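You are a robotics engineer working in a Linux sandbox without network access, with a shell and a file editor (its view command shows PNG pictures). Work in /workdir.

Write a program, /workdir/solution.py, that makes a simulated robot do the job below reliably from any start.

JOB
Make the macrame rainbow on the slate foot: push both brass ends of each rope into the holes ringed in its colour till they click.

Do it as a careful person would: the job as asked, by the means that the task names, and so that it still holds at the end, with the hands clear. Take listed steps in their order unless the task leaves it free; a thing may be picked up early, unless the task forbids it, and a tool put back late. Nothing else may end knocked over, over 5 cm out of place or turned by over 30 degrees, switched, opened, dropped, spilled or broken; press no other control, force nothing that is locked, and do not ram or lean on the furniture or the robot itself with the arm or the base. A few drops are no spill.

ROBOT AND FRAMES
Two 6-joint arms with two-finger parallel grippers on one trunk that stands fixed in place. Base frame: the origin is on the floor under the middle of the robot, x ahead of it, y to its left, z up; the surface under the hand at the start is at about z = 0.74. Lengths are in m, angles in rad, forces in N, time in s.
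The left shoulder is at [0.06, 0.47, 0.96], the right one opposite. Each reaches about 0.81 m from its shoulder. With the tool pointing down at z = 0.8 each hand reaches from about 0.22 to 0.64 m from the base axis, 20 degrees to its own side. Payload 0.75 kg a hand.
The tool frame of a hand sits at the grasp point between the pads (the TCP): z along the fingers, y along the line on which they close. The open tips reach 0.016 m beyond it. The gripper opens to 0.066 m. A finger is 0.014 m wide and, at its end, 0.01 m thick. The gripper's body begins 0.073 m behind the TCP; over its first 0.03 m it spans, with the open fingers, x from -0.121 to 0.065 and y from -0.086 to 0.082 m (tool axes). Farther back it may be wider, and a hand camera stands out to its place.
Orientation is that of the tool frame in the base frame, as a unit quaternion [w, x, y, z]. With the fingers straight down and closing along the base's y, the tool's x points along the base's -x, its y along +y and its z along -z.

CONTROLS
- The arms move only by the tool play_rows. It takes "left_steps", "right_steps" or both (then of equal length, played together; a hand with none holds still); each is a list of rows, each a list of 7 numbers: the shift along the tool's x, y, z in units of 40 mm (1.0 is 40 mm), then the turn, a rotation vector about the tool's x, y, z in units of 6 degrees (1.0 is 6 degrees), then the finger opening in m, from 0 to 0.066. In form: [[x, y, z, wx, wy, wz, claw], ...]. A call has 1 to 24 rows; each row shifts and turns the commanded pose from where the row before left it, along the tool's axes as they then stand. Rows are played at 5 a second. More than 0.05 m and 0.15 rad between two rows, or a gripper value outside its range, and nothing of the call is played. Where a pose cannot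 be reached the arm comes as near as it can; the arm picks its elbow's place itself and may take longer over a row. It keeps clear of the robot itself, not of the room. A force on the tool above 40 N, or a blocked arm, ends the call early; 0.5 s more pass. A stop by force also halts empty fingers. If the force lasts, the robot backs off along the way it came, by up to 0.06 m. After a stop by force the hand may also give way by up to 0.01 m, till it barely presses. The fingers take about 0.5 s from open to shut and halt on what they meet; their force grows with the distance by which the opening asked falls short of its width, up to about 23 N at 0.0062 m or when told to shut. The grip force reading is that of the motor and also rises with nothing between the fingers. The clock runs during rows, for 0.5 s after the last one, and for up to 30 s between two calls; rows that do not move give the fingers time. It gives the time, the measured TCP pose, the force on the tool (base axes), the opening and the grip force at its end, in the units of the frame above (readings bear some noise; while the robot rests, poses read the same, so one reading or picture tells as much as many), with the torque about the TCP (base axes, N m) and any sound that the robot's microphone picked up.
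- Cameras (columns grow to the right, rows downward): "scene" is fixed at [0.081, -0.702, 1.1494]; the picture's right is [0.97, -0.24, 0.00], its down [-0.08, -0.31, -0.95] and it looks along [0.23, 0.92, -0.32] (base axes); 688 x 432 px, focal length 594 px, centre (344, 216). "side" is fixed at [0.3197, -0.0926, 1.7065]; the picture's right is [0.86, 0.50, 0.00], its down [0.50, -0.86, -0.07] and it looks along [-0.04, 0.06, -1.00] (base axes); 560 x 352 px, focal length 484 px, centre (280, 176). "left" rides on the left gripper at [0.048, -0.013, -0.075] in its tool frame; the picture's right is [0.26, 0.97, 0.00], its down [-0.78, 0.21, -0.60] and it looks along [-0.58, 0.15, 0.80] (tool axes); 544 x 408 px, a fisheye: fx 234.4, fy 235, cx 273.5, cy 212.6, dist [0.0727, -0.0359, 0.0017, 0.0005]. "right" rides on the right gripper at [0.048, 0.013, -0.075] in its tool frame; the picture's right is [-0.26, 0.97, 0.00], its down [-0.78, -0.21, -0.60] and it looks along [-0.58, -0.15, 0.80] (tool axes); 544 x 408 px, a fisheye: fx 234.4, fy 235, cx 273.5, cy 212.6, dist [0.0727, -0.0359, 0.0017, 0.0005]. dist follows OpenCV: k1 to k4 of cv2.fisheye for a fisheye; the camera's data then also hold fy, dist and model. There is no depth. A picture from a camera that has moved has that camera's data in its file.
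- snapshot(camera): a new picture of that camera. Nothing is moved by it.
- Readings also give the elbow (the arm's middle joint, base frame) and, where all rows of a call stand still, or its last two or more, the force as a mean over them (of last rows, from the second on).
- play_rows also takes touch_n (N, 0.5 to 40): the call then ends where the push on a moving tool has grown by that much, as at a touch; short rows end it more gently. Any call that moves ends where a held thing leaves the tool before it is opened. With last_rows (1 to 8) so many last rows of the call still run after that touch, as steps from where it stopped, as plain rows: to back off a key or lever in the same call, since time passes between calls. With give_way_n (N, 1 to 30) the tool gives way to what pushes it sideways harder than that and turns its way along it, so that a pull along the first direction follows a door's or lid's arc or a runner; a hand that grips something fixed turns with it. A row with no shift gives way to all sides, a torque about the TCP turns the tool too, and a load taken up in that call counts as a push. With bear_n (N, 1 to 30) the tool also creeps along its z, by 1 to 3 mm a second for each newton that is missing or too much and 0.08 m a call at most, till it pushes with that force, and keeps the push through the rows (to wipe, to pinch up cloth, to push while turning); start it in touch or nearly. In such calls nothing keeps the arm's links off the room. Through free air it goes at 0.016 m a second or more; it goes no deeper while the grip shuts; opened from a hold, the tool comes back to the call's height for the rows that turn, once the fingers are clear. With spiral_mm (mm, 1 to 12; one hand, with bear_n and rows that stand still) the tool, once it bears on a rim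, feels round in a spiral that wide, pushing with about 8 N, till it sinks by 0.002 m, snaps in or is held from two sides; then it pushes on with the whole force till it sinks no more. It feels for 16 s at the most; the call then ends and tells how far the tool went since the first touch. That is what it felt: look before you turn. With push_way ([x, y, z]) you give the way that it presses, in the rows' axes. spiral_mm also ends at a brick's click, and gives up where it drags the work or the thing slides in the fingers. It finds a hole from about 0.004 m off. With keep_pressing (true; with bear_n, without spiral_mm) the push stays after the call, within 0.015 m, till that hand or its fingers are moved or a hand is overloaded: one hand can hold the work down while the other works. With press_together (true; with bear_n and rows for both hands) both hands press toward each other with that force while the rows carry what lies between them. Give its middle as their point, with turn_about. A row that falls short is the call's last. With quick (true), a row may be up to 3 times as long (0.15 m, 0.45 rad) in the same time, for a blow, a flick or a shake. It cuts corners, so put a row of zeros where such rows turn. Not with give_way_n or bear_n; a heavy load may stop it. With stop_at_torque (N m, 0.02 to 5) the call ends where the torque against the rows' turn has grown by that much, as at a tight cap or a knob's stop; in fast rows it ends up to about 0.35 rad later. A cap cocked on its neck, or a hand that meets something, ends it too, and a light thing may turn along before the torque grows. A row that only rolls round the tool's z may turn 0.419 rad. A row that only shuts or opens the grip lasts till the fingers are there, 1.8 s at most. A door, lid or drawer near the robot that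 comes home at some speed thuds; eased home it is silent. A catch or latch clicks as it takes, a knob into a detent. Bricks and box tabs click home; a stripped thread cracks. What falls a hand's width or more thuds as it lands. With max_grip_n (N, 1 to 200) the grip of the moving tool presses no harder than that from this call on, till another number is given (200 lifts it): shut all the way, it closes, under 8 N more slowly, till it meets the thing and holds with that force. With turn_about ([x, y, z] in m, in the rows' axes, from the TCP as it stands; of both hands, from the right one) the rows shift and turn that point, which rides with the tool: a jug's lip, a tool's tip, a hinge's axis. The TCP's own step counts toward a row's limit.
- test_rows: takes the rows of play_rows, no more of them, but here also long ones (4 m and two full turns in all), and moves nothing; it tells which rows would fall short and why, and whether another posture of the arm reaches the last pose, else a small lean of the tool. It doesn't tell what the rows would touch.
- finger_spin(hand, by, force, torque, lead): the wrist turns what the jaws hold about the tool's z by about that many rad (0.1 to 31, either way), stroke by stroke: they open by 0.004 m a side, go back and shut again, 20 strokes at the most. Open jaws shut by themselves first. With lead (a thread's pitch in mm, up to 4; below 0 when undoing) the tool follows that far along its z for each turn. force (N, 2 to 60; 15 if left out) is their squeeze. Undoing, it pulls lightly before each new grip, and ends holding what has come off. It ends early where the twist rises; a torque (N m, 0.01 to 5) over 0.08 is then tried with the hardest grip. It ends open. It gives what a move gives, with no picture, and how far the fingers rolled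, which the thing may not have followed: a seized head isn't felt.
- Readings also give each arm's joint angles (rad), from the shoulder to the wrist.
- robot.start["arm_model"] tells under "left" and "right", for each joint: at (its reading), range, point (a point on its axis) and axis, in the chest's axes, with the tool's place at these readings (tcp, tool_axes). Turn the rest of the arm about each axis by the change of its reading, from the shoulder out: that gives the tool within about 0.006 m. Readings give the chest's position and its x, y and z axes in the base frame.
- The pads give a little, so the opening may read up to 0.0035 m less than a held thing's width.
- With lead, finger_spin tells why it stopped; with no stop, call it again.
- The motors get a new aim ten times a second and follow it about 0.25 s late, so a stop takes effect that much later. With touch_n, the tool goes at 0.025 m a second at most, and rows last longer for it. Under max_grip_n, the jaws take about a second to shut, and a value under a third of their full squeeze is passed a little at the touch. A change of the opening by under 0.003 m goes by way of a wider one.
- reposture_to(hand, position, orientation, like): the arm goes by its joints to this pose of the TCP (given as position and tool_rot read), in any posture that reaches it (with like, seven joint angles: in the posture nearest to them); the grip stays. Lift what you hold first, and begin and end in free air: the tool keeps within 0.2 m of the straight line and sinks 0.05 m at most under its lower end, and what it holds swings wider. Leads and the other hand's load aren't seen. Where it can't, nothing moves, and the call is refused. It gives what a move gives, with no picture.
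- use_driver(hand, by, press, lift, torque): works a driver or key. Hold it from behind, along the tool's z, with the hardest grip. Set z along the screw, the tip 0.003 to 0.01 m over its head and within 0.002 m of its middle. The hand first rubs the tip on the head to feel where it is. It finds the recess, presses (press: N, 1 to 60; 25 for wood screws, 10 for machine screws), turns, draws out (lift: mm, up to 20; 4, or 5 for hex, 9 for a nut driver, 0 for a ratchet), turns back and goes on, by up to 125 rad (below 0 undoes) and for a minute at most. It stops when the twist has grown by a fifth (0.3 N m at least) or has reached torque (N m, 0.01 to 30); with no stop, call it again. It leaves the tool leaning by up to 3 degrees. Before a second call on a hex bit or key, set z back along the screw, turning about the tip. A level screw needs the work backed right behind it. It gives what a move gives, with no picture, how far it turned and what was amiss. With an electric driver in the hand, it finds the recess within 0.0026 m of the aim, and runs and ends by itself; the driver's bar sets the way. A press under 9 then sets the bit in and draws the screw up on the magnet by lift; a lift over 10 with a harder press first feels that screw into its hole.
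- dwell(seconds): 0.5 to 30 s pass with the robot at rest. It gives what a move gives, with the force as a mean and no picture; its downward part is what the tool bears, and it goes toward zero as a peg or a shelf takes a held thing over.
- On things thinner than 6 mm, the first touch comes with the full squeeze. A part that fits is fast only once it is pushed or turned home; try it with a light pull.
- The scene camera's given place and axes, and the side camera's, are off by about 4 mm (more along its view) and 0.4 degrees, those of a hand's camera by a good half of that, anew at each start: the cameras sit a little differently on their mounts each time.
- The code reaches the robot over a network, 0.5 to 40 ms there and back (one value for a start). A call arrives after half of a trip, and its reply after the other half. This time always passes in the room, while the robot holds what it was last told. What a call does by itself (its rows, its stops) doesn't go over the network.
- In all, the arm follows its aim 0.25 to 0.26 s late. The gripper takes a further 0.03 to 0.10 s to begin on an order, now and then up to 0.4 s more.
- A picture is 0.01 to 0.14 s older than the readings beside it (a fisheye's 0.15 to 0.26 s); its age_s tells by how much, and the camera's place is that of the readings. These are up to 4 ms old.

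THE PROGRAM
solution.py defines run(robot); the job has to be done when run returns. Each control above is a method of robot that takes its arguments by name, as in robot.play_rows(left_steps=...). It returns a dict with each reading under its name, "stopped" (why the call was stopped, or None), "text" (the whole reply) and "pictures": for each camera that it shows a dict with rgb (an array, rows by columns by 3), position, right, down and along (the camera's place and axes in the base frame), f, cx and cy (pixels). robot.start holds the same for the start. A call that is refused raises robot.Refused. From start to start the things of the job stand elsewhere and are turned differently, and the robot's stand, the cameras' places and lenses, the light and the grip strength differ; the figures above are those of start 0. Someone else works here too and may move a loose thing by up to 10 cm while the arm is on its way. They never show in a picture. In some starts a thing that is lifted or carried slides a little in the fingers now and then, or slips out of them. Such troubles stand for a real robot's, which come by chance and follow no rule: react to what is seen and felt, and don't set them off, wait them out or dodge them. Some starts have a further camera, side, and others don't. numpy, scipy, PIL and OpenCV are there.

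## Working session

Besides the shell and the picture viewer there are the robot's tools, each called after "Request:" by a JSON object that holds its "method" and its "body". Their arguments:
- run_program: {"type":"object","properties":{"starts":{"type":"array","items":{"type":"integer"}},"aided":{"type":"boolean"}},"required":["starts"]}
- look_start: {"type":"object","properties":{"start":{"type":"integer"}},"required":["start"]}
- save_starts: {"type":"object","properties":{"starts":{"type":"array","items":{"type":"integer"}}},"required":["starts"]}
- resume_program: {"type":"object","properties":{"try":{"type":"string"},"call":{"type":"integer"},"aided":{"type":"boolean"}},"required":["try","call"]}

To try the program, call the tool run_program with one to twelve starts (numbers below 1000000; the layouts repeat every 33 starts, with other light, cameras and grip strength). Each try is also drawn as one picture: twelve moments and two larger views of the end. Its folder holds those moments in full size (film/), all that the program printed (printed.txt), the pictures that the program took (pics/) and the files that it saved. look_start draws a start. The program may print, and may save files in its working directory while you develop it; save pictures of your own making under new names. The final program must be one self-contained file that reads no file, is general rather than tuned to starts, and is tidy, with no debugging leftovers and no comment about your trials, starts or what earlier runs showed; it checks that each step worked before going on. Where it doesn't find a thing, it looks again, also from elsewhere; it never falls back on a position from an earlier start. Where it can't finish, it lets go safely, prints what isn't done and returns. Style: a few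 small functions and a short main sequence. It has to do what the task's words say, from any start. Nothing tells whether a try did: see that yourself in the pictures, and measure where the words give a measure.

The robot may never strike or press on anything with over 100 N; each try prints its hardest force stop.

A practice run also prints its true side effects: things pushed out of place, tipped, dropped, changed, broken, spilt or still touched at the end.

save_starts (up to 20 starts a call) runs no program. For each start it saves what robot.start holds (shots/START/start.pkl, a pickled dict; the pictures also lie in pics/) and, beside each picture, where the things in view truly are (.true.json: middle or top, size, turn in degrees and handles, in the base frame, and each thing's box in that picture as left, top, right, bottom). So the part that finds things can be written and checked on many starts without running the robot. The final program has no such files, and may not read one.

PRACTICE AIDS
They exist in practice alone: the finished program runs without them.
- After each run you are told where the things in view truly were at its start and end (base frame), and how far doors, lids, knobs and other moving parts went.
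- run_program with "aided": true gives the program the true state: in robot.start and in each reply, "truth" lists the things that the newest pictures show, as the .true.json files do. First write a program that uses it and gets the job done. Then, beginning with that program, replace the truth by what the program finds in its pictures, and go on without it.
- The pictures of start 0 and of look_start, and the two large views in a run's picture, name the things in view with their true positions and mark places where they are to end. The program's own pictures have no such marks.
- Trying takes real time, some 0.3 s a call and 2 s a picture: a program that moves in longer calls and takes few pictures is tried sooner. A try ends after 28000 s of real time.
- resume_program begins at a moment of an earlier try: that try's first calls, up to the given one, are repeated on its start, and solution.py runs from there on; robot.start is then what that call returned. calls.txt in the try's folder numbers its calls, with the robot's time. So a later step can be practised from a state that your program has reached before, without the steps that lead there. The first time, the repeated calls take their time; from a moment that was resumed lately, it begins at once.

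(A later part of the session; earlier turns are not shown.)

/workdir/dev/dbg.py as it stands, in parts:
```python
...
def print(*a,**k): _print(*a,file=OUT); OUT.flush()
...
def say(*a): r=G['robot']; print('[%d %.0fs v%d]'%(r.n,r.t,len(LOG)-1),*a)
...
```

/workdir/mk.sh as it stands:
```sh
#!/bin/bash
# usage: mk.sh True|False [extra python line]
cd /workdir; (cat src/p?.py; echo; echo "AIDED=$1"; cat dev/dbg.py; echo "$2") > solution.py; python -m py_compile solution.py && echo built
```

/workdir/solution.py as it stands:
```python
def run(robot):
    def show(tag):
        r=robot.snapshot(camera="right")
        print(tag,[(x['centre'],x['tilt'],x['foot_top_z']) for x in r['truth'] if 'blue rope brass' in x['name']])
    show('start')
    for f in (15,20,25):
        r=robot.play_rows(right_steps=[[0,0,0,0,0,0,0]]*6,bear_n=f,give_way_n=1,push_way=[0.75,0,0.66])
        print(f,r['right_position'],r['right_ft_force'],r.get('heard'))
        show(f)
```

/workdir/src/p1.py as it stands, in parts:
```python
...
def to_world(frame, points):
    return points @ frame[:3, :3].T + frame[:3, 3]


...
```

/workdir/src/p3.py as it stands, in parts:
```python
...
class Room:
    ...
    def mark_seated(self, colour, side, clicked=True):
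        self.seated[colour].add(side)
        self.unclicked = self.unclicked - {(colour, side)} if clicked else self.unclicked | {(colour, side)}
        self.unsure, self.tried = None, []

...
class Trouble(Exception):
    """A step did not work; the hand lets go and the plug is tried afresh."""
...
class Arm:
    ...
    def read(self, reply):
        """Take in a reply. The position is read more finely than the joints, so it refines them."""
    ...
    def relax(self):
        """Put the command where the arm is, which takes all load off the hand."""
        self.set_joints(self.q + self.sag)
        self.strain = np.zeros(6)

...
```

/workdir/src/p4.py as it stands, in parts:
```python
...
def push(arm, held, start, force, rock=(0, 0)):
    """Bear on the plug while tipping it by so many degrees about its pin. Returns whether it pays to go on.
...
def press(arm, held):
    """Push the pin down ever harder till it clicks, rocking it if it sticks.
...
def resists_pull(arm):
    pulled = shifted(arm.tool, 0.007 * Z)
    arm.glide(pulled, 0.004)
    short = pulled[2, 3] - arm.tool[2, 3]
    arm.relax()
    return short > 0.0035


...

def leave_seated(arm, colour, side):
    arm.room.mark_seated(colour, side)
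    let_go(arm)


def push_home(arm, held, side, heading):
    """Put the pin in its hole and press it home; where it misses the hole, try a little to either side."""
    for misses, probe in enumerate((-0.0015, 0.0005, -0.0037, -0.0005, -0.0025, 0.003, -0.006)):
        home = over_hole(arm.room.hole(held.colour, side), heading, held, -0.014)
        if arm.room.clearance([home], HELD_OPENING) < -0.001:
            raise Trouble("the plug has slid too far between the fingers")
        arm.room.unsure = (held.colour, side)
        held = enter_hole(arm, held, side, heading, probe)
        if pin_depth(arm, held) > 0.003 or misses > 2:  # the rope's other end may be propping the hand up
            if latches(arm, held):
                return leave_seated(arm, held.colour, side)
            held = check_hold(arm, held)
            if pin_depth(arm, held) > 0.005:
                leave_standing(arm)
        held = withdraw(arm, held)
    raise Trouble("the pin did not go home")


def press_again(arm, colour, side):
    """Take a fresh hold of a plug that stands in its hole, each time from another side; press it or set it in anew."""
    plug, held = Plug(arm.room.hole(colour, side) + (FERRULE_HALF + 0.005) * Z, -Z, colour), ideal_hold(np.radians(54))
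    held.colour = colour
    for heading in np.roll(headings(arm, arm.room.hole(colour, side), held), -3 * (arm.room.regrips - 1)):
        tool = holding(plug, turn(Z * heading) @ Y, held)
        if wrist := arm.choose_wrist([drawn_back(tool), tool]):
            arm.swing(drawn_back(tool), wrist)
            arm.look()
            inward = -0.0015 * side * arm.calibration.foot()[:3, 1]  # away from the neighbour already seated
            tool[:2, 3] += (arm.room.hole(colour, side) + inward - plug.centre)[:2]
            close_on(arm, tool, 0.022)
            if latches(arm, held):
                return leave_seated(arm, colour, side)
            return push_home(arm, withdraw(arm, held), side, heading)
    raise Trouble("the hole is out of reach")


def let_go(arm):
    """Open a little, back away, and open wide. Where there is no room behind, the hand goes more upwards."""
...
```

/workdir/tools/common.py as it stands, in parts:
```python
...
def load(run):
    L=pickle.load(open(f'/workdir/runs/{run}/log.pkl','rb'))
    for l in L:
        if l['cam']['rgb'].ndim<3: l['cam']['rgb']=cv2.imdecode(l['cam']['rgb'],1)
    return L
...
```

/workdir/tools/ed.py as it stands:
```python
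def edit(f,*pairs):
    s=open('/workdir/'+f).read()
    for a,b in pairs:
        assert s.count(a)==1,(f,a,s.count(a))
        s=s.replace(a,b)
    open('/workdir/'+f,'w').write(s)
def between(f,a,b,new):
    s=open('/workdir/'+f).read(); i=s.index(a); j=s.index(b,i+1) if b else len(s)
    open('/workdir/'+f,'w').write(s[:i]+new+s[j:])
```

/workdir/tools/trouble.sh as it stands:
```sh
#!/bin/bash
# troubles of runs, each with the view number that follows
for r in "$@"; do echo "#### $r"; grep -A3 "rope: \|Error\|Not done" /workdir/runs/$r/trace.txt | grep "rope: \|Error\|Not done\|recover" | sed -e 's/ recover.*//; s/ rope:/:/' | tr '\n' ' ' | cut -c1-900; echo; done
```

Request:
{"method": "resume_program", "body": {"try": "064_start730", "call": 542, "aided": true}}

```text
start 730: the program ran to its end; ended at 666 s after 7 calls; force stops 0; side effects: rb foot is still touched; rb blue rope a is still touched; rb blue rope is still touched; rb yellow rope is still touched; picture: runs/065_start730/film.png
truly, at the start (base frame, m): blue rope middle [0.315, -0.069, 0.768]; blue rope brass end middle [0.375, -0.047, 0.749], turned 154.0 degrees; blue rope brass end middle [0.37, -0.103, 0.749], turned 171.0 degrees; yellow rope middle [0.319, -0.085, 0.747]; yellow rope brass end middle [0.296, -0.003, 0.748], turned 1.0 degrees; yellow rope brass end middle [0.338, 0.0, 0.748], turned 86.0 degrees; red rope middle [0.215, -0.076, 0.747]; red rope brass end middle [0.2, 0.029, 0.748], turned -1.0 degrees; red rope brass end middle [0.24, 0.027, 0.748], turned 176.0 degrees; rainbow picture card middle [0.513, 0.193, 0.803], turned -81.0 degrees; slate rainbow foot middle [0.488, -0.061, 0.756], turned -88.0 degrees; maroon cord middle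 [0.616, 0.048, 0.741]
truly, at the end (base frame, m): blue rope middle [0.432, -0.056, 0.787]; blue rope brass end middle [0.507, -0.074, 0.78], turned 83.0 degrees; blue rope brass end middle [0.439, 0.003, 0.749], turned 140.0 degrees; yellow rope middle [0.483, -0.08, 0.858]; yellow rope brass end middle [0.483, -0.127, 0.779], turned 2.0 degrees; yellow rope brass end middle [0.448, -0.027, 0.781], turned -1.0 degrees; red rope middle [0.495, -0.063, 0.877]; red rope brass end middle [0.483, -0.155, 0.778], turned 28.0 degrees; red rope brass end middle [0.486, 0.028, 0.779], turned 0.0 degrees; slate rainbow foot middle [0.484, -0.063, 0.756], turned -91.0 degrees; maroon cord middle [0.616, 0.048, 0.741]; white cord middle [0.616, -0.238, 0.741]; rainbow picture card middle [0.513, 0.193, 0.803], turned -81.0 degrees
start [([0.506, -0.082, 0.78], 87, [0.771, 0.789]), ([0.439, -0.005, 0.749], 73, [0.733, 0.765])]
15 [0.4748, -0.0835, 0.7807] [0.5, -2.7, 17.5] None
15 [([0.505, -0.082, 0.78], 87, [0.771, 0.789]), ([0.439, -0.005, 0.749], 73, [0.733, 0.765])]
20 [0.475, -0.0821, 0.7805] [-1.5, -6.5, 21.8] None
20 [([0.505, -0.081, 0.78], 87, [0.771, 0.789]), ([0.439, -0.004, 0.749], 74, [0.733, 0.765])]
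25 [0.4765, -0.0761, 0.7804] [-3.5, -7.7, 25.7] None
25 [([0.507, -0.074, 0.78], 87, [0.771, 0.789]), ([0.439, 0.003, 0.749], 75, [0.733, 0.765])]
```

```bash
cd /workdir; cat > dev/afterclick.py <<'E'
_latches=latches
def _z(arm,held):
    r=arm.robot.snapshot(camera='right'); p=to_world(arm.tool,held.centre)
    x=min([x for x in r['truth'] if 'brass' in x['name']],key=lambda x:np.linalg.norm(np.array(x['centre'])-p))
    return (x['centre'][2],x['tilt'],*x['foot_top_z'])
def latches(arm,held):
    press(arm,held)
    if arm.width < 0.0125 and not arm.clicked: raise Trouble("slipped")
    if not arm.clicked: return False
    a=_z(arm,held); ok=resists_pull(arm); b=_z(arm,held)
    start=arm.tool
    for f in (8,15,22): push(arm,held,start,f)
    arm.relax(); c=_z(arm,held)
    say('AFTER',a,b,c)
    return ok
E
./mk.sh True "G['max']=20
$(cat dev/afterclick.py)"
```

```text
built
```

Request:
{"method": "run_program", "body": {"starts": [732,733,734,735], "aided": true}}

```text
start 732: the program ran to its end; ended at 714 s after 613 calls; force stops 0; side effects: none; picture: runs/066_start732/film.png
truly, at the start (base frame, m): blue rope middle [0.346, -0.134, 0.747]; blue rope brass end middle [0.337, -0.071, 0.748], turned 178.0 degrees; blue rope brass end middle [0.377, -0.079, 0.748], turned 169.0 degrees; yellow rope middle [0.283, -0.161, 0.753]; yellow rope brass end middle [0.265, -0.079, 0.748], turned -136.0 degrees; yellow rope brass end middle [0.305, -0.079, 0.748], turned -107.0 degrees; red rope middle [0.253, -0.107, 0.747]; red rope brass end middle [0.221, -0.006, 0.748], turned 7.0 degrees; red rope brass end middle [0.26, -0.001, 0.748], turned -174.0 degrees; slate rainbow foot middle [0.49, -0.129, 0.756], turned -68.0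 degrees; rainbow picture card middle [0.46, 0.148, 0.803], turned -108.0 degrees; white cord middle [0.616, -0.288, 0.741]
truly, at the end (base frame, m): blue rope middle [0.483, -0.133, 0.838]; blue rope brass end middle [0.497, -0.167, 0.778], turned 21.0 degrees; blue rope brass end middle [0.47, -0.1, 0.778], turned 42.0 degrees; yellow rope middle [0.478, -0.136, 0.857]; yellow rope brass end middle [0.507, -0.192, 0.778], turned 19.0 degrees; yellow rope brass end middle [0.46, -0.074, 0.778], turned 24.0 degrees; red rope middle [0.492, -0.128, 0.876]; red rope brass end middle [0.518, -0.218, 0.778], turned 55.0 degrees; red rope brass end middle [0.449, -0.049, 0.778], turned 23.0 degrees; slate rainbow foot middle [0.483, -0.133, 0.756], turned -68.0 degrees; white cord middle [0.616, -0.288, 0.741]
SEATED {'red': {1, -1}, 'yellow': {1, -1}, 'blue': {1, -1}}

start 733: the program ran to its end; ended at 672 s after 590 calls; force stops 0; side effects: none; picture: runs/066_start733/film.png
truly, at the start (base frame, m): blue rope middle [0.413, -0.144, 0.747]; blue rope brass end middle [0.391, -0.084, 0.748], turned 179.0 degrees; blue rope brass end middle [0.431, -0.083, 0.748], turned -178.0 degrees; yellow rope middle [0.354, -0.096, 0.748]; yellow rope brass end middle [0.337, -0.013, 0.748], turned -180.0 degrees; yellow rope brass end middle [0.377, -0.012, 0.748], turned -179.0 degrees; red rope middle [0.293, -0.159, 0.747]; red rope brass end middle [0.256, -0.063, 0.748], turned 21.0 degrees; red rope brass end middle [0.294, -0.05, 0.748], turned -159.0 degrees; rainbow picture card middle [0.456, 0.158, 0.803], turned -92.0 degrees; slate rainbow foot middle [0.515, -0.139, 0.756], turned -100.0 degrees; maroon cord middle [0.666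, -0.002, 0.741]
truly, at the end (base frame, m): blue rope middle [0.515, -0.14, 0.838]; blue rope brass end middle [0.508, -0.174, 0.778], turned -13.0 degrees; blue rope brass end middle [0.52, -0.104, 0.778], turned -11.0 degrees; yellow rope middle [0.508, -0.14, 0.858]; yellow rope brass end middle [0.503, -0.202, 0.778], turned -19.0 degrees; yellow rope brass end middle [0.525, -0.076, 0.778], turned -8.0 degrees; red rope middle [0.517, -0.147, 0.877]; red rope brass end middle [0.498, -0.229, 0.778], turned -7.0 degrees; red rope brass end middle [0.53, -0.049, 0.778], turned -9.0 degrees; slate rainbow foot middle [0.514, -0.139, 0.756], turned -100.0 degrees
SEATED {'red': {1, -1}, 'yellow': {1, -1}, 'blue': {1, -1}}

start 734: the program ran to its end; ended at 550 s after 491 calls; force stops 0; side effects: none; picture: runs/066_start734/film.png
truly, at the start (base frame, m): blue rope middle [0.353, -0.089, 0.747]; blue rope brass end middle [0.333, -0.028, 0.748], turned -117.0 degrees; blue rope brass end middle [0.373, -0.028, 0.748], turned -179.0 degrees; yellow rope middle [0.331, -0.036, 0.752]; yellow rope brass end middle [0.311, 0.045, 0.748], turned 3.0 degrees; yellow rope brass end middle [0.351, 0.047, 0.748], turned -177.0 degrees; red rope middle [0.258, -0.115, 0.747]; red rope brass end middle [0.203, -0.025, 0.748], turned 22.0 degrees; red rope brass end middle [0.24, -0.011, 0.748], turned -160.0 degrees; rainbow picture card middle [0.488, 0.177, 0.803], turned -107.0 degrees; slate rainbow foot middle [0.461, -0.093, 0.756], turned -99.0 degrees; maroon cord middle [0.616, 0.048, 0.741]; white cord middle [0.616, -0.238, 0.741]
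truly, at the end (base frame, m): blue rope middle [0.461, -0.094, 0.838]; blue rope brass end middle [0.453, -0.128, 0.778], turned -16.0 degrees; blue rope brass end middle [0.465, -0.058, 0.778], turned -30.0 degrees; yellow rope middle [0.457, -0.094, 0.858]; yellow rope brass end middle [0.448, -0.156, 0.778], turned 15.0 degrees; yellow rope brass end middle [0.47, -0.03, 0.778], turned -7.0 degrees; red rope middle [0.47, -0.095, 0.876]; red rope brass end middle [0.443, -0.183, 0.778], turned 19.0 degrees; red rope brass end middle [0.475, -0.003, 0.778], turned -13.0 degrees; slate rainbow foot middle [0.459, -0.093, 0.756], turned -100.0 degrees; white cord middle [0.616, -0.238, 0.741]
SEATED {'red': {1, -1}, 'yellow': {1, -1}, 'blue': {1, -1}}

start 735: the program ran to its end; ended at 582 s after 519 calls; force stops 0; side effects: none; picture: runs/066_start735/film.png
truly, at the start (base frame, m): blue rope middle [0.382, -0.044, 0.747]; blue rope brass end middle [0.394, 0.019, 0.748], turned 158.0 degrees; blue rope brass end middle [0.428, -0.001, 0.748], turned 150.0 degrees; yellow rope middle [0.324, -0.044, 0.751]; yellow rope brass end middle [0.311, 0.037, 0.748], turned -160.0 degrees; yellow rope brass end middle [0.35, 0.038, 0.748], turned -166.0 degrees; red rope middle [0.244, -0.105, 0.747]; red rope brass end middle [0.221, -0.002, 0.748], turned 3.0 degrees; red rope brass end middle [0.261, 0.0, 0.748], turned -179.0 degrees; rainbow picture card middle [0.529, 0.144, 0.803], turned -85.0 degrees; slate rainbow foot middle [0.525, -0.122, 0.756], turned -91.0 degrees; maroon cord middle [0.616, 0.048, 0.741]
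truly, at the end (base frame, m): blue rope middle [0.523, -0.122, 0.838]; blue rope brass end middle [0.521, -0.158, 0.778], turned 0.0 degrees; blue rope brass end middle [0.523, -0.087, 0.778], turned -5.0 degrees; yellow rope middle [0.518, -0.127, 0.857]; yellow rope brass end middle [0.519, -0.186, 0.778], turned 0.0 degrees; yellow rope brass end middle [0.525, -0.059, 0.778], turned 7.0 degrees; red rope middle [0.527, -0.122, 0.877]; red rope brass end middle [0.518, -0.214, 0.778], turned 32.0 degrees; red rope brass end middle [0.526, -0.031, 0.778], turned 26.0 degrees; slate rainbow foot middle [0.522, -0.123, 0.756], turned -92.0 degrees
SEATED {'red': {1, -1}, 'yellow': {1, -1}, 'blue': {1, -1}}
```

```bash
cd /workdir; grep -h AFTER runs/066*/trace.txt; tools/trouble.sh $(ls runs | grep ^066)
```

```text
[159 190s v32] AFTER (0.778, 1, 0.758, 0.798) (0.778, 2, 0.758, 0.798) (0.778, 1, 0.758, 0.798)
[224 264s v40] AFTER (0.778, 4, 0.758, 0.799) (0.778, 3, 0.758, 0.799) (0.778, 2, 0.758, 0.798)
[310 358s v55] AFTER (0.778, 1, 0.758, 0.798) (0.778, 0, 0.758, 0.798) (0.778, 1, 0.758, 0.798)
[403 477s v68] AFTER (0.778, 0, 0.758, 0.798) (0.778, 1, 0.758, 0.798) (0.778, 0, 0.758, 0.798)
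[514 600s v86] AFTER (0.778, 1, 0.758, 0.798) (0.778, 1, 0.758, 0.798) (0.778, 1, 0.758, 0.798)
[598 698s v97] AFTER (0.778, 2, 0.758, 0.798) (0.778, 1, 0.758, 0.798) (0.778, 1, 0.758, 0.798)
[87 92s v17] AFTER (0.778, 2, 0.758, 0.798) (0.778, 1, 0.758, 0.798) (0.778, 2, 0.758, 0.799)
[148 160s v25] AFTER (0.778, 1, 0.758, 0.798) (0.778, 1, 0.758, 0.798) (0.778, 2, 0.758, 0.799)
[241 264s v40] AFTER (0.778, 3, 0.758, 0.799) (0.778, 2, 0.758, 0.799) (0.778, 2, 0.758, 0.798)
[426 492s v69] AFTER (0.778, 2, 0.758, 0.799) (0.778, 2, 0.758, 0.799) (0.778, 2, 0.758, 0.799)
[521 596s v84] AFTER (0.778, 1, 0.758, 0.798) (0.778, 1, 0.758, 0.798) (0.778, 2, 0.758, 0.798)
[578 658s v93] AFTER (0.778, 1, 0.758, 0.798) (0.778, 1, 0.758, 0.798) (0.778, 2, 0.758, 0.798)
[113 127s v20] AFTER (0.778, 2, 0.758, 0.798) (0.778, 2, 0.758, 0.798) (0.778, 1, 0.758, 0.798)
[183 209s v30] AFTER (0.778, 2, 0.758, 0.799) (0.778, 2, 0.758, 0.799) (0.778, 2, 0.758, 0.798)
[269 303s v45] AFTER (0.778, 2, 0.758, 0.799) (0.778, 2, 0.758, 0.799) (0.778, 2, 0.758, 0.799)
[332 375s v53] AFTER (0.778, 0, 0.758, 0.798) (0.778, 1, 0.758, 0.798) (0.778, 0, 0.758, 0.798)
[421 472s v68] AFTER (0.778, 2, 0.758, 0.799) (0.778, 3, 0.758, 0.799) (0.778, 2, 0.758, 0.798)
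[479 536s v76] AFTER (0.778, 1, 0.758, 0.798) (0.778, 1, 0.758, 0.798) (0.778, 1, 0.758, 0.798)
[133 144s v27] AFTER (0.778, 2, 0.758, 0.798) (0.778, 2, 0.758, 0.799) (0.778, 2, 0.758, 0.798)
[199 219s v37] AFTER (0.778, 3, 0.758, 0.799) (0.778, 2, 0.758, 0.799) (0.778, 2, 0.758, 0.799)
[288 320s v52] AFTER (0.778, 2, 0.758, 0.798) (0.778, 2, 0.758, 0.799) (0.778, 2, 0.758, 0.799)
[352 394s v61] AFTER (0.778, 2, 0.758, 0.798) (0.778, 1, 0.758, 0.798) (0.778, 2, 0.758, 0.798)
[445 499s v78] AFTER (0.778, 3, 0.758, 0.799) (0.778, 3, 0.758, 0.799) (0.778, 2, 0.758, 0.799)
[507 568s v87] AFTER (0.778, 2, 0.758, 0.799) (0.778, 2, 0.758, 0.799) (0.778, 3, 0.758, 0.799)
#### 066_start732

#### 066_start733
yellow: something is in the fingers' way [289 325s v48] 

#### 066_start734

#### 066_start735
red: the arm fell short: stopped in row 1 (right hand): the held thing left the tool; the commanded pose is now the measured one [58 61s v14] 
```

```bash
cd /workdir; cat > tools/t72.py <<'E'
exec(open('/workdir/tools/common.py').read())
import os,collections,re,itertools
from multiprocessing import Pool
def one(run):
    L=load(run); o=[]
    for x in L[-1]['truth'] or []:
        if 'brass' in x['name'] and 0.777<x['centre'][2]<0.781:
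            h=[y['centre'][2] for l in L for y in l['truth'] or [] if y['name']==x['name'] and y['tilt']<8 and np.linalg.norm(np.array(y['centre'])-x['centre'])<0.012 and y['centre'][2]<0.7805]
            o.append(tuple(k for k,_ in itertools.groupby(h)))
    return o
for lo,hi in ((56,64),(66,66)):
    runs=[r for r in sorted(os.listdir('/workdir/runs')) if lo<=int(r[:3])<=hi and os.path.exists(f'/workdir/runs/{r}/log.pkl')]
    print(collections.Counter(sum(Pool(2).map(one,runs,1),[])).most_common(12))
E
python tools/t72.py
```

```text
[((0.778,), 328), ((0.778, 0.779), 51), ((0.779,), 34), ((0.778, 0.779, 0.778), 11), ((0.779, 0.778), 6), ((0.78,), 3), ((0.779, 0.778, 0.779), 2), ((0.778, 0.779, 0.778, 0.779), 1), ((0.778, 0.779, 0.778, 0.779, 0.778), 1), ((0.78, 0.778, 0.779), 1)]
[((0.778,), 24)]
```

```bash
cd /workdir; python - <<'E'
exec(open('/workdir/tools/ed.py').read())
edit('src/p4.py',
('''def leave_seated(arm, colour, side):
    arm.room.mark_seated(colour, side)
    let_go(arm)
''','''def leave_seated(arm, held, side):
    """Press a latched plug right down, as the latch has some play, and let go."""
    arm.room.mark_seated(held.colour, side)
    start = arm.tool
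    for force in (8, 15, 22):
        if arm.width > 0.0125:
            push(arm, held, start, force)
    arm.relax()
    let_go(arm)
'''),
('return leave_seated(arm, held.colour, side)','return leave_seated(arm, held, side)'),
('return leave_seated(arm, colour, side)','return leave_seated(arm, held, side)'))
E
cat src/p?.py > solution.py; python -m py_compile solution.py; awk 'length>120{print FILENAME": "FNR}' solution.py; wc -l solution.py
cat > tools/tidy.py <<'E'
import ast,re,collections
s=open('/workdir/solution.py').read(); t=ast.parse(s)
words=collections.Counter(re.findall(r'[A-Za-z_]\w*',s))
for n in ast.walk(t):
    if isinstance(n,(ast.FunctionDef,ast.ClassDef)) and words[n.name]<2 and n.name not in('run','__init__'): print('unused def',n.name)
    if isinstance(n,ast.FunctionDef):
        loads={m.id for m in ast.walk(n) if isinstance(m,ast.Name) and isinstance(m.ctx,ast.Load)}
        stores={m.id for m in ast.walk(n) if isinstance(m,ast.Name) and isinstance(m.ctx,ast.Store)}|{a.arg for a in n.args.args}
        for v in stores-loads-{'_','self'}: print('unused local',n.name,v)
for n in t.body:
    if isinstance(n,ast.Assign):
        for m in ast.walk(n):
            if isinstance(m,ast.Name) and isinstance(m.ctx,ast.Store) and words[m.id]<2: print('unused global',m.id)
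    if isinstance(n,(ast.Import,ast.ImportFrom)):
        for a in n.names:
            if words[a.asname or a.name]<2: print('unused import',a.name)
print('open(' in s, 'truth' in s, re.findall(r'print\(.*',s))
E
python tools/tidy.py; grep -n "#" solution.py | grep -v "^[0-9]*:# ---" | cut -c1-150
```

```text
1673 solution.py
False False ['print(f"{job[0]} rope: {trouble}")', 'print(f"Not done: {2 - len(sides)} end(s) of the {colour} rope are not plugged in.")', 'print(f"Not done: an end of the {colour} rope stands in its hole but has not clicked.")']
18:# The work. The foot's frame lies in the middle of its top, with y along the row of holes.
24:# A plug is placed by the middle of its ferrule and the direction of its pin.
27:# The right arm.
34:PLATFORM, PLATFORM_HALF = np.array([-0.1, 0, 0.807]), np.array([0.275, 0.8, 0.043])  # the arms stand on it
414:# Test points on a plug's silhouette, in mm: place along the axis, place sideways, bulge of an end
415:# face seen obliquely, and the outward normal (along, sideways). Ferrule, shoulders, pin, tip.
537:    # Rims: place along the axis, radius, the end they face, and the angles at which they show.
576:# The gripper's rail, camera, bracket and wrist motor, in the tool frame.
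580:# The card leans back on a stand. Its frame lies in the centre of the printed arches, with x level and backwards.
700:    for view in views[-3:]:  # the closest ones
1023:DOUBTFUL = 0.55  # a plug that scores less is often something else
1024:# Ways to set the jaws: opening and offset, then the cost of a rope under either finger and of the way itself.
1025:# A finger that hugs the ferrule slides down into the groove beside it and wedges a neighbour aside.
1077:        toll += 1.2 * (opening < 0.025 and not plug.colour)  # a piece of rope is gripped without a close look
1078:        toll += 0.8 * (aside != 0 and plug.centre[2] > TABLE + 0.015)  # a hugging finger pushes a standing plug away
1220:    shortest = np.clip(0.04 * len(arm.room.tried), 0.045, 0.22)  # where short shifts did not help, go farther
1231:# Ways to look at a rope: the hand's heading and tilt in degrees, and the camera's distance.
1287:    with contextlib.suppress(Trouble):  # it may stop a little short
1494:        if pin_depth(arm, held) > 0.003 or misses > 2:  # the rope's other end may be propping the hand up
1513:            inward = -0.0015 * side * arm.calibration.foot()[:3, 1]  # away from the neighbour already seated
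1592:    return grasp, views, -1 if bends_left(path, ropes[colour]) else 1  # the rope must arch towards its other hole
```

```bash
cd /workdir; cp solution.py final_067.py; rm -rf src_bak_067; cp -r src src_bak_067; ls runs | sed 's/.*start//' | sort -n | uniq | tail -3
```

```text
733
734
735
```

Request:
{"method": "run_program", "body": {"starts": [800,801,802,803,804,805,806,807,808,809,810,811]}}

```text
start 800: the program ran to its end; ended at 1012 s after 826 calls; force stops 0; side effects: none; picture: runs/067_start800/film.png
truly, at the start (base frame, m): blue rope middle [0.353, -0.089, 0.747]; blue rope brass end middle [0.333, -0.028, 0.748], turned -117.0 degrees; blue rope brass end middle [0.373, -0.028, 0.748], turned -179.0 degrees; yellow rope middle [0.331, -0.036, 0.752]; yellow rope brass end middle [0.311, 0.045, 0.748], turned 3.0 degrees; yellow rope brass end middle [0.351, 0.047, 0.748], turned -177.0 degrees; red rope middle [0.258, -0.115, 0.747]; red rope brass end middle [0.203, -0.025, 0.748], turned 23.0 degrees; red rope brass end middle [0.24, -0.011, 0.748], turned -160.0 degrees; rainbow picture card middle [0.488, 0.177, 0.803], turned -107.0 degrees; slate rainbow foot middle [0.461, -0.092, 0.756], turned -99.0 degrees; maroon cord middle [0.616, 0.048, 0.741]
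truly, at the end (base frame, m): blue rope middle [0.46, -0.093, 0.838]; blue rope brass end middle [0.453, -0.128, 0.778], turned -12.0 degrees; blue rope brass end middle [0.465, -0.058, 0.778], turned -13.0 degrees; yellow rope middle [0.456, -0.095, 0.857]; yellow rope brass end middle [0.448, -0.156, 0.778], turned 22.0 degrees; yellow rope brass end middle [0.47, -0.03, 0.778], turned 18.0 degrees; red rope middle [0.467, -0.095, 0.877]; red rope brass end middle [0.444, -0.183, 0.778], turned -1.0 degrees; red rope brass end middle [0.475, -0.003, 0.779], turned -12.0 degrees; slate rainbow foot middle [0.459, -0.093, 0.756], turned -100.0 degrees
red rope: the arm fell short: stopped in row 1 (right hand): the held thing left the tool; the commanded pose is now the measured one
red rope: the fingers closed on nothing, or on the wrong thing
yellow rope: the grip is too shallow
blue rope: the arm fell short: stopped in row 8 (right hand): the held thing left the tool; the commanded pose is now the measured one

start 801: the program ran to its end; ended at 602 s after 524 calls; force stops 0; side effects: none; picture: runs/067_start801/film.png
truly, at the start (base frame, m): blue rope middle [0.382, -0.044, 0.747]; blue rope brass end middle [0.394, 0.019, 0.748], turned 158.0 degrees; blue rope brass end middle [0.428, -0.001, 0.748], turned 150.0 degrees; yellow rope middle [0.324, -0.044, 0.751]; yellow rope brass end middle [0.311, 0.037, 0.748], turned -160.0 degrees; yellow rope brass end middle [0.35, 0.038, 0.748], turned -166.0 degrees; red rope middle [0.244, -0.105, 0.747]; red rope brass end middle [0.221, -0.002, 0.748], turned 3.0 degrees; red rope brass end middle [0.261, 0.0, 0.748], turned -179.0 degrees; rainbow picture card middle [0.529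, 0.144, 0.803], turned -85.0 degrees; maroon cord middle [0.616, 0.048, 0.741]; slate rainbow foot middle [0.525, -0.122, 0.756], turned -91.0 degrees
truly, at the end (base frame, m): blue rope middle [0.524, -0.121, 0.838]; blue rope brass end middle [0.522, -0.158, 0.778], turned -4.0 degrees; blue rope brass end middle [0.524, -0.086, 0.778], turned -5.0 degrees; yellow rope middle [0.519, -0.127, 0.857]; yellow rope brass end middle [0.521, -0.186, 0.778], turned 2.0 degrees; yellow rope brass end middle [0.525, -0.059, 0.778], turned 12.0 degrees; red rope middle [0.532, -0.12, 0.876]; red rope brass end middle [0.52, -0.214, 0.778], turned 56.0 degrees; red rope brass end middle [0.526, -0.031, 0.778], turned 28.0 degrees; slate rainbow foot middle [0.523, -0.122, 0.756], turned -92.0 degrees
red rope: the arm fell short: stopped in row 1 (right hand): the held thing left the tool; the commanded pose is now the measured one
yellow rope: the arm fell short: stopped in row 1 (right hand): the held thing left the tool; the commanded pose is now the measured one

start 802: the program ran to its end; ended at 685 s after 579 calls; force stops 0; side effects: none; picture: runs/067_start802/film.png
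truly, at the start (base frame, m): blue rope middle [0.343, 0.016, 0.747]; blue rope brass end middle [0.346, 0.081, 0.748], turned -31.0 degrees; blue rope brass end middle [0.382, 0.063, 0.748], turned 155.0 degrees; yellow rope middle [0.289, -0.056, 0.753]; yellow rope brass end middle [0.265, 0.021, 0.748], turned -3.0 degrees; yellow rope brass end middle [0.305, 0.021, 0.748], turned -174.0 degrees; red rope middle [0.221, -0.101, 0.747]; red rope brass end middle [0.19, 0.0, 0.748], turned 9.0 degrees; red rope brass end middle [0.229, 0.005, 0.748], turned -174.0 degrees; slate rainbow foot middle [0.462, -0.052, 0.756], turned -90.0 degrees; white cord middle [0.616, -0.188, 0.741]; rainbow picture card middle [0.518, 0.2, 0.803], turned -86.0 degrees; maroon cord middle [0.616, 0.098, 0.741]
truly, at the end (base frame, m): blue rope middle [0.45, -0.05, 0.837]; blue rope brass end middle [0.459, -0.088, 0.778], turned -1.0 degrees; blue rope brass end middle [0.46, -0.017, 0.778], turned 32.0 degrees; yellow rope middle [0.469, -0.05, 0.843]; yellow rope brass end middle [0.459, -0.116, 0.778], turned -1.0 degrees; yellow rope brass end middle [0.461, 0.011, 0.778], turned 9.0 degrees; red rope middle [0.472, -0.052, 0.876]; red rope brass end middle [0.458, -0.144, 0.778], turned 29.0 degrees; red rope brass end middle [0.462, 0.039, 0.778], turned -1.0 degrees; slate rainbow foot middle [0.46, -0.052, 0.756], turned -91.0 degrees; white cord middle [0.616, -0.188, 0.741]; maroon cord middle [0.616, 0.098, 0.741]; rainbow picture card middle [0.518, 0.2, 0.803], turned -86.0 degrees
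yellow rope: something is in the fingers' way

start 803: the program ran to its end; ended at 780 s after 642 calls; force stops 0; side effects: none; picture: runs/067_start803/film.png
truly, at the start (base frame, m): blue rope middle [0.368, -0.187, 0.747]; blue rope brass end middle [0.407, -0.137, 0.748], turned -16.0 degrees; blue rope brass end middle [0.369, -0.123, 0.748], turned -22.0 degrees; yellow rope middle [0.343, -0.065, 0.747]; yellow rope brass end middle [0.353, 0.019, 0.748], turned -20.0 degrees; yellow rope brass end middle [0.391, 0.006, 0.748], turned -20.0 degrees; red rope middle [0.275, -0.155, 0.747]; red rope brass end middle [0.244, -0.054, 0.748], turned 8.0 degrees; red rope brass end middle [0.283, -0.05, 0.748], turned -174.0 degrees; rainbow picture card middle [0.514, 0.127, 0.803], turned -81.0 degrees; slate rainbow foot middle [0.506, -0.17, 0.756], turned -110.0 degrees; maroon cord middle [0.616, -0.002, 0.741]; white cord middle [0.616, -0.288, 0.741]
truly, at the end (base frame, m): blue rope middle [0.505, -0.17, 0.838]; blue rope brass end middle [0.518, -0.136, 0.778], turned 165.0 degrees; blue rope brass end middle [0.493, -0.203, 0.778], turned 154.0 degrees; yellow rope middle [0.506, -0.171, 0.858]; yellow rope brass end middle [0.483, -0.229, 0.778], turned -16.0 degrees; yellow rope brass end middle [0.528, -0.11, 0.778], turned -9.0 degrees; red rope middle [0.512, -0.172, 0.877]; red rope brass end middle [0.474, -0.255, 0.779], turned -13.0 degrees; red rope brass end middle [0.538, -0.084, 0.778], turned -25.0 degrees; slate rainbow foot middle [0.506, -0.17, 0.756], turned -111.0 degrees; white cord middle [0.616, -0.288, 0.741]
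red rope: something is in the fingers' way
yellow rope: the grip is too shallow

start 804: the program ran to its end; ended at 569 s after 492 calls; force stops 0; side effects: none; picture: runs/067_start804/film.png
truly, at the start (base frame, m): blue rope middle [0.368, -0.184, 0.747]; blue rope brass end middle [0.337, -0.129, 0.748], turned 10.0 degrees; blue rope brass end middle [0.376, -0.121, 0.748], turned -167.0 degrees; yellow rope middle [0.339, -0.016, 0.747]; yellow rope brass end middle [0.294, 0.055, 0.748], turned 4.0 degrees; yellow rope brass end middle [0.331, 0.068, 0.748], turned -158.0 degrees; red rope middle [0.271, -0.068, 0.747]; red rope brass end middle [0.213, 0.019, 0.748], turned 25.0 degrees; red rope brass end middle [0.249, 0.035, 0.748], turned -157.0 degrees; rainbow picture card middle [0.445, 0.134, 0.803], turned -100.0 degrees; slate rainbow foot middle [0.467, -0.13, 0.756], turned -98.0 degrees; white cord middle [0.616, -0.238, 0.741]; maroon cord middle [0.616, 0.048, 0.741]
truly, at the end (base frame, m): blue rope middle [0.465, -0.131, 0.838]; blue rope brass end middle [0.458, -0.166, 0.778], turned -9.0 degrees; blue rope brass end middle [0.469, -0.096, 0.778], turned -6.0 degrees; yellow rope middle [0.464, -0.131, 0.858]; yellow rope brass end middle [0.454, -0.194, 0.778], turned -8.0 degrees; yellow rope brass end middle [0.473, -0.068, 0.778], turned -3.0 degrees; red rope middle [0.471, -0.132, 0.877]; red rope brass end middle [0.45, -0.222, 0.778], turned 22.0 degrees; red rope brass end middle [0.478, -0.041, 0.778], turned 6.0 degrees; slate rainbow foot middle [0.464, -0.131, 0.756], turned -99.0 degrees; white cord middle [0.616, -0.238, 0.741]; rainbow picture card middle [0.445, 0.134, 0.803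], turned -100.0 degrees

start 805: the program ran to its end; ended at 718 s after 595 calls; force stops 0; side effects: none; picture: runs/067_start805/film.png
truly, at the start (base frame, m): blue rope middle [0.382, -0.002, 0.747]; blue rope brass end middle [0.338, 0.044, 0.748], turned 24.0 degrees; blue rope brass end middle [0.374, 0.061, 0.748], turned -154.0 degrees; yellow rope middle [0.291, -0.096, 0.747]; yellow rope brass end middle [0.284, -0.012, 0.748], turned -18.0 degrees; yellow rope brass end middle [0.323, -0.017, 0.748], turned 175.0 degrees; red rope middle [0.198, -0.035, 0.747]; red rope brass end middle [0.217, 0.069, 0.748], turned -19.0 degrees; red rope brass end middle [0.254, 0.054, 0.748], turned 158.0 degrees; slate rainbow foot middle [0.46, -0.059, 0.756], turned -84.0 degrees; rainbow picture card middle [0.464, 0.206, 0.803], turned -94.0 degrees; white cord middle [0.616, -0.238, 0.741]; maroon cord middle [0.616, 0.048, 0.741]
truly, at the end (base frame, m): blue rope middle [0.458, -0.06, 0.838]; blue rope brass end middle [0.461, -0.095, 0.778], turned 5.0 degrees; blue rope brass end middle [0.455, -0.024, 0.778], turned 8.0 degrees; yellow rope middle [0.459, -0.059, 0.858]; yellow rope brass end middle [0.463, -0.123, 0.778], turned 7.0 degrees; yellow rope brass end middle [0.453, 0.004, 0.778], turned 14.0 degrees; red rope middle [0.463, -0.059, 0.877]; red rope brass end middle [0.466, -0.15, 0.778], turned 8.0 degrees; red rope brass end middle [0.45, 0.032, 0.778], turned 6.0 degrees; slate rainbow foot middle [0.458, -0.059, 0.756], turned -85.0 degrees; white cord middle [0.616, -0.238, 0.741]; maroon cord middle [0.616, 0.048, 0.741]; rainbow picture card middle [0.464, 0.206, 0.803], turned -94.0 degrees

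start 806: the program ran to its end; ended at 692 s after 588 calls; force stops 0; side effects: none; picture: runs/067_start806/film.png
truly, at the start (base frame, m): blue rope middle [0.414, -0.094, 0.747]; blue rope brass end middle [0.367, -0.051, 0.748], turned 28.0 degrees; blue rope brass end middle [0.402, -0.032, 0.748], turned -150.0 degrees; yellow rope middle [0.269, -0.061, 0.747]; yellow rope brass end middle [0.276, 0.023, 0.748], turned -29.0 degrees; yellow rope brass end middle [0.314, 0.01, 0.748], turned 163.0 degrees; red rope middle [0.251, -0.22, 0.747]; red rope brass end middle [0.19, -0.135, 0.748], turned 27.0 degrees; red rope brass end middle [0.226, -0.118, 0.748], turned -156.0 degrees; rainbow picture card middle [0.406, 0.171, 0.803], turned -102.0 degrees; slate rainbow foot middle [0.49, -0.135, 0.756], turned -88.0 degrees; maroon cord middle [0.616, 0.048, 0.741]; white cord middle [0.616, -0.238, 0.741]
truly, at the end (base frame, m): blue rope middle [0.488, -0.136, 0.838]; blue rope brass end middle [0.488, -0.172, 0.778], turned 0.0 degrees; blue rope brass end middle [0.486, -0.1, 0.778], turned 5.0 degrees; yellow rope middle [0.488, -0.135, 0.858]; yellow rope brass end middle [0.489, -0.2, 0.778], turned 3.0 degrees; yellow rope brass end middle [0.486, -0.073, 0.778], turned 3.0 degrees; red rope middle [0.5, -0.135, 0.876]; red rope brass end middle [0.489, -0.228, 0.778], turned 38.0 degrees; red rope brass end middle [0.485, -0.045, 0.778], turned 0.0 degrees; slate rainbow foot middle [0.487, -0.136, 0.756], turned -89.0 degrees; white cord middle [0.616, -0.238, 0.741]; rainbow picture card middle [0.406, 0.171, 0.803], turned -102.0 degrees

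start 807: the program ran to its end; ended at 804 s after 665 calls; force stops 0; side effects: none; picture: runs/067_start807/film.png
truly, at the start (base frame, m): blue rope middle [0.319, -0.036, 0.747]; blue rope brass end middle [0.335, 0.026, 0.748], turned -127.0 degrees; blue rope brass end middle [0.369, 0.004, 0.748], turned 148.0 degrees; yellow rope middle [0.364, -0.129, 0.76]; yellow rope brass end middle [0.385, -0.202, 0.749], turned -34.0 degrees; yellow rope brass end middle [0.426, -0.184, 0.749], turned -20.0 degrees; red rope middle [0.278, -0.047, 0.758]; red rope brass end middle [0.193, 0.016, 0.748], turned 38.0 degrees; red rope brass end middle [0.223, 0.044, 0.749], turned -4.0 degrees; rainbow picture card middle [0.506, 0.149, 0.803], turned -87.0 degrees; slate rainbow foot middle [0.493, -0.115, 0.756], turned -78.0 degrees; maroon cord middle [0.616, 0.048, 0.741]; white cord middle [0.616, -0.238, 0.741]
truly, at the end (base frame, m): blue rope middle [0.486, -0.119, 0.838]; blue rope brass end middle [0.493, -0.154, 0.778], turned 42.0 degrees; blue rope brass end middle [0.476, -0.085, 0.778], turned 20.0 degrees; yellow rope middle [0.464, -0.134, 0.85]; yellow rope brass end middle [0.499, -0.182, 0.778], turned 2.0 degrees; yellow rope brass end middle [0.47, -0.058, 0.779], turned 27.0 degrees; red rope middle [0.484, -0.124, 0.875]; red rope brass end middle [0.506, -0.209, 0.778], turned 13.0 degrees; red rope brass end middle [0.463, -0.031, 0.778], turned -21.0 degrees; slate rainbow foot middle [0.485, -0.12, 0.756], turned -76.0 degrees; white cord middle [0.616, -0.238, 0.741]
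blue rope: the pin sticks in its hole
blue rope: the pin sticks in its hole

start 808: the program ran to its end; ended at 682 s after 574 calls; force stops 0; side effects: none; picture: runs/067_start808/film.png
truly, at the start (base frame, m): blue rope middle [0.325, -0.173, 0.747]; blue rope brass end middle [0.345, -0.113, 0.748], turned -38.0 degrees; blue rope brass end middle [0.377, -0.136, 0.748], turned 145.0 degrees; yellow rope middle [0.321, -0.066, 0.747]; yellow rope brass end middle [0.347, 0.014, 0.748], turned -41.0 degrees; yellow rope brass end middle [0.381, -0.006, 0.748], turned 152.0 degrees; red rope middle [0.15, -0.105, 0.743]; red rope brass end middle [0.194, -0.01, 0.748], turned -113.0 degrees; red rope brass end middle [0.227, -0.033, 0.748], turned 144.0 degrees; rainbow picture card middle [0.475, 0.197, 0.803], turned -84.0 degrees; slate rainbow foot middle [0.5, -0.063, 0.756], turned -76.0 degrees; white cord middle [0.616, -0.238, 0.741]
truly, at the end (base frame, m): blue rope middle [0.498, -0.065, 0.838]; blue rope brass end middle [0.505, -0.099, 0.778], turned 38.0 degrees; blue rope brass end middle [0.488, -0.03, 0.778], turned 13.0 degrees; yellow rope middle [0.498, -0.066, 0.858]; yellow rope brass end middle [0.511, -0.127, 0.778], turned 13.0 degrees; yellow rope brass end middle [0.481, -0.003, 0.778], turned 13.0 degrees; red rope middle [0.511, -0.061, 0.875]; red rope brass end middle [0.518, -0.154, 0.778], turned 21.0 degrees; red rope brass end middle [0.475, 0.024, 0.778], turned 9.0 degrees; slate rainbow foot middle [0.496, -0.065, 0.756], turned -76.0 degrees; white cord middle [0.616, -0.238, 0.741]; rainbow picture card middle [0.475, 0.197, 0.803], turned -84.0 degrees
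red rope: the grip is too shallow

start 809: the program ran to its end; ended at 647 s after 551 calls; force stops 0; side effects: none; picture: runs/067_start809/film.png
truly, at the start (base frame, m): blue rope middle [0.316, 0.078, 0.747]; blue rope brass end middle [0.315, 0.012, 0.749], turned -35.0 degrees; blue rope brass end middle [0.264, 0.036, 0.748], turned -34.0 degrees; yellow rope middle [0.313, -0.015, 0.747]; yellow rope brass end middle [0.313, 0.068, 0.748], turned -10.0 degrees; yellow rope brass end middle [0.355, 0.06, 0.748], turned -93.0 degrees; red rope middle [0.262, -0.108, 0.747]; red rope brass end middle [0.188, -0.033, 0.748], turned 36.0 degrees; red rope brass end middle [0.221, -0.01, 0.748], turned -148.0 degrees; rainbow picture card middle [0.475, 0.193, 0.803], turned -60.0 degrees; slate rainbow foot middle [0.475, -0.072, 0.756], turned -92.0 degrees; maroon cord middle [0.616, 0.098, 0.741]; white cord middle [0.616, -0.188, 0.741]
truly, at the end (base frame, m): blue rope middle [0.472, -0.073, 0.838]; blue rope brass end middle [0.471, -0.109, 0.778], turned -15.0 degrees; blue rope brass end middle [0.475, -0.038, 0.778], turned -2.0 degrees; yellow rope middle [0.474, -0.078, 0.857]; yellow rope brass end middle [0.469, -0.136, 0.778], turned -3.0 degrees; yellow rope brass end middle [0.476, -0.009, 0.778], turned -2.0 degrees; red rope middle [0.485, -0.075, 0.876]; red rope brass end middle [0.468, -0.164, 0.778], turned 29.0 degrees; red rope brass end middle [0.478, 0.018, 0.778], turned -2.0 degrees; slate rainbow foot middle [0.473, -0.073, 0.756], turned -93.0 degrees; white cord middle [0.616, -0.188, 0.741]; rainbow picture card middle [0.475, 0.193, 0.803], turned -60.0 degrees

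start 810: the program ran to its end; ended at 632 s after 537 calls; force stops 0; side effects: none; picture: runs/067_start810/film.png
truly, at the start (base frame, m): blue rope middle [0.359, -0.081, 0.747]; blue rope brass end middle [0.343, -0.02, 0.748], turned -5.0 degrees; blue rope brass end middle [0.383, -0.022, 0.748], turned 177.0 degrees; yellow rope middle [0.285, -0.161, 0.747]; yellow rope brass end middle [0.265, -0.079, 0.748], turned -12.0 degrees; yellow rope brass end middle [0.305, -0.079, 0.748], turned -177.0 degrees; red rope middle [0.22, -0.063, 0.747]; red rope brass end middle [0.267, 0.027, 0.748], turned -24.0 degrees; red rope brass end middle [0.303, 0.009, 0.748], turned 153.0 degrees; slate rainbow foot middle [0.518, -0.153, 0.756], turned -78.0 degrees; white cord middle [0.616, -0.288, 0.741]; rainbow picture card middle [0.489, 0.143, 0.803], turned -84.0 degrees; maroon cord middle [0.616, -0.002, 0.741]
truly, at the end (base frame, m): blue rope middle [0.516, -0.154, 0.838]; blue rope brass end middle [0.521, -0.189, 0.778], turned 12.0 degrees; blue rope brass end middle [0.509, -0.119, 0.778], turned 9.0 degrees; yellow rope middle [0.515, -0.155, 0.858]; yellow rope brass end middle [0.526, -0.217, 0.778], turned 13.0 degrees; yellow rope brass end middle [0.504, -0.091, 0.778], turned 15.0 degrees; red rope middle [0.525, -0.161, 0.876]; red rope brass end middle [0.531, -0.244, 0.778], turned 14.0 degrees; red rope brass end middle [0.499, -0.064, 0.778], turned 9.0 degrees; slate rainbow foot middle [0.515, -0.154, 0.756], turned -80.0 degrees; white cord middle [0.616, -0.288, 0.741]; maroon cord middle [0.616, -0.002, 0.741]

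start 811: the program ran to its end; ended at 627 s after 538 calls; force stops 0; side effects: none; picture: runs/067_start811/film.png
truly, at the start (base frame, m): blue rope middle [0.34, -0.25, 0.747]; blue rope brass end middle [0.358, -0.189, 0.748], turned -36.0 degrees; blue rope brass end middle [0.391, -0.211, 0.748], turned 146.0 degrees; yellow rope middle [0.299, -0.061, 0.747]; yellow rope brass end middle [0.28, 0.023, 0.748], turned -2.0 degrees; yellow rope brass end middle [0.319, 0.021, 0.748], turned 180.0 degrees; red rope middle [0.219, -0.146, 0.747]; red rope brass end middle [0.219, -0.04, 0.748], turned -9.0 degrees; red rope brass end middle [0.258, -0.048, 0.748], turned 169.0 degrees; rainbow picture card middle [0.454, 0.145, 0.803], turned -120.0 degrees; slate rainbow foot middle [0.487, -0.148, 0.756], turned -96.0 degrees; maroon cord middle [0.616, -0.002, 0.741]; white cord middle [0.616, -0.288, 0.741]
truly, at the end (base frame, m): blue rope middle [0.486, -0.148, 0.838]; blue rope brass end middle [0.481, -0.184, 0.778], turned -7.0 degrees; blue rope brass end middle [0.489, -0.113, 0.778], turned 4.0 degrees; yellow rope middle [0.487, -0.146, 0.858]; yellow rope brass end middle [0.477, -0.212, 0.778], turned -11.0 degrees; yellow rope brass end middle [0.493, -0.085, 0.778], turned -8.0 degrees; red rope middle [0.497, -0.15, 0.876]; red rope brass end middle [0.474, -0.239, 0.778], turned 23.0 degrees; red rope brass end middle [0.496, -0.058, 0.778], turned -1.0 degrees; slate rainbow foot middle [0.485, -0.148, 0.756], turned -97.0 degrees; white cord middle [0.616, -0.288, 0.741]
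```

```bash
cd /workdir; cat > tools/ends.py <<'E'
import sys,glob,cv2,numpy as np
ims=[]
for r in sys.argv[2:]:
    fs=sorted(glob.glob(f'/workdir/runs/{r}/pics/*right*.png'))
    im=cv2.imread(fs[-2])[::-1,::-1].copy()[40:400,60:480].copy()
    cv2.putText(im,r[-3:],(5,20),0,0.7,(0,255,0),2); ims.append(cv2.resize(im,None,fx=float(sys.argv[1]),fy=float(sys.argv[1]),interpolation=cv2.INTER_AREA))
c=min(4,len(ims))
while len(ims)%c: ims.append(0*ims[0])
cv2.imwrite('/workdir/view/a.png',np.vstack([np.hstack(ims[i:i+c]) for i in range(0,len(ims),c)]))
E
ls runs/067_start802/pics | tail -4; python tools/ends.py 0.8 $(ls runs | grep ^067)
```

```text
622_right.json
622_right.png
625_right.json
625_right.png
```

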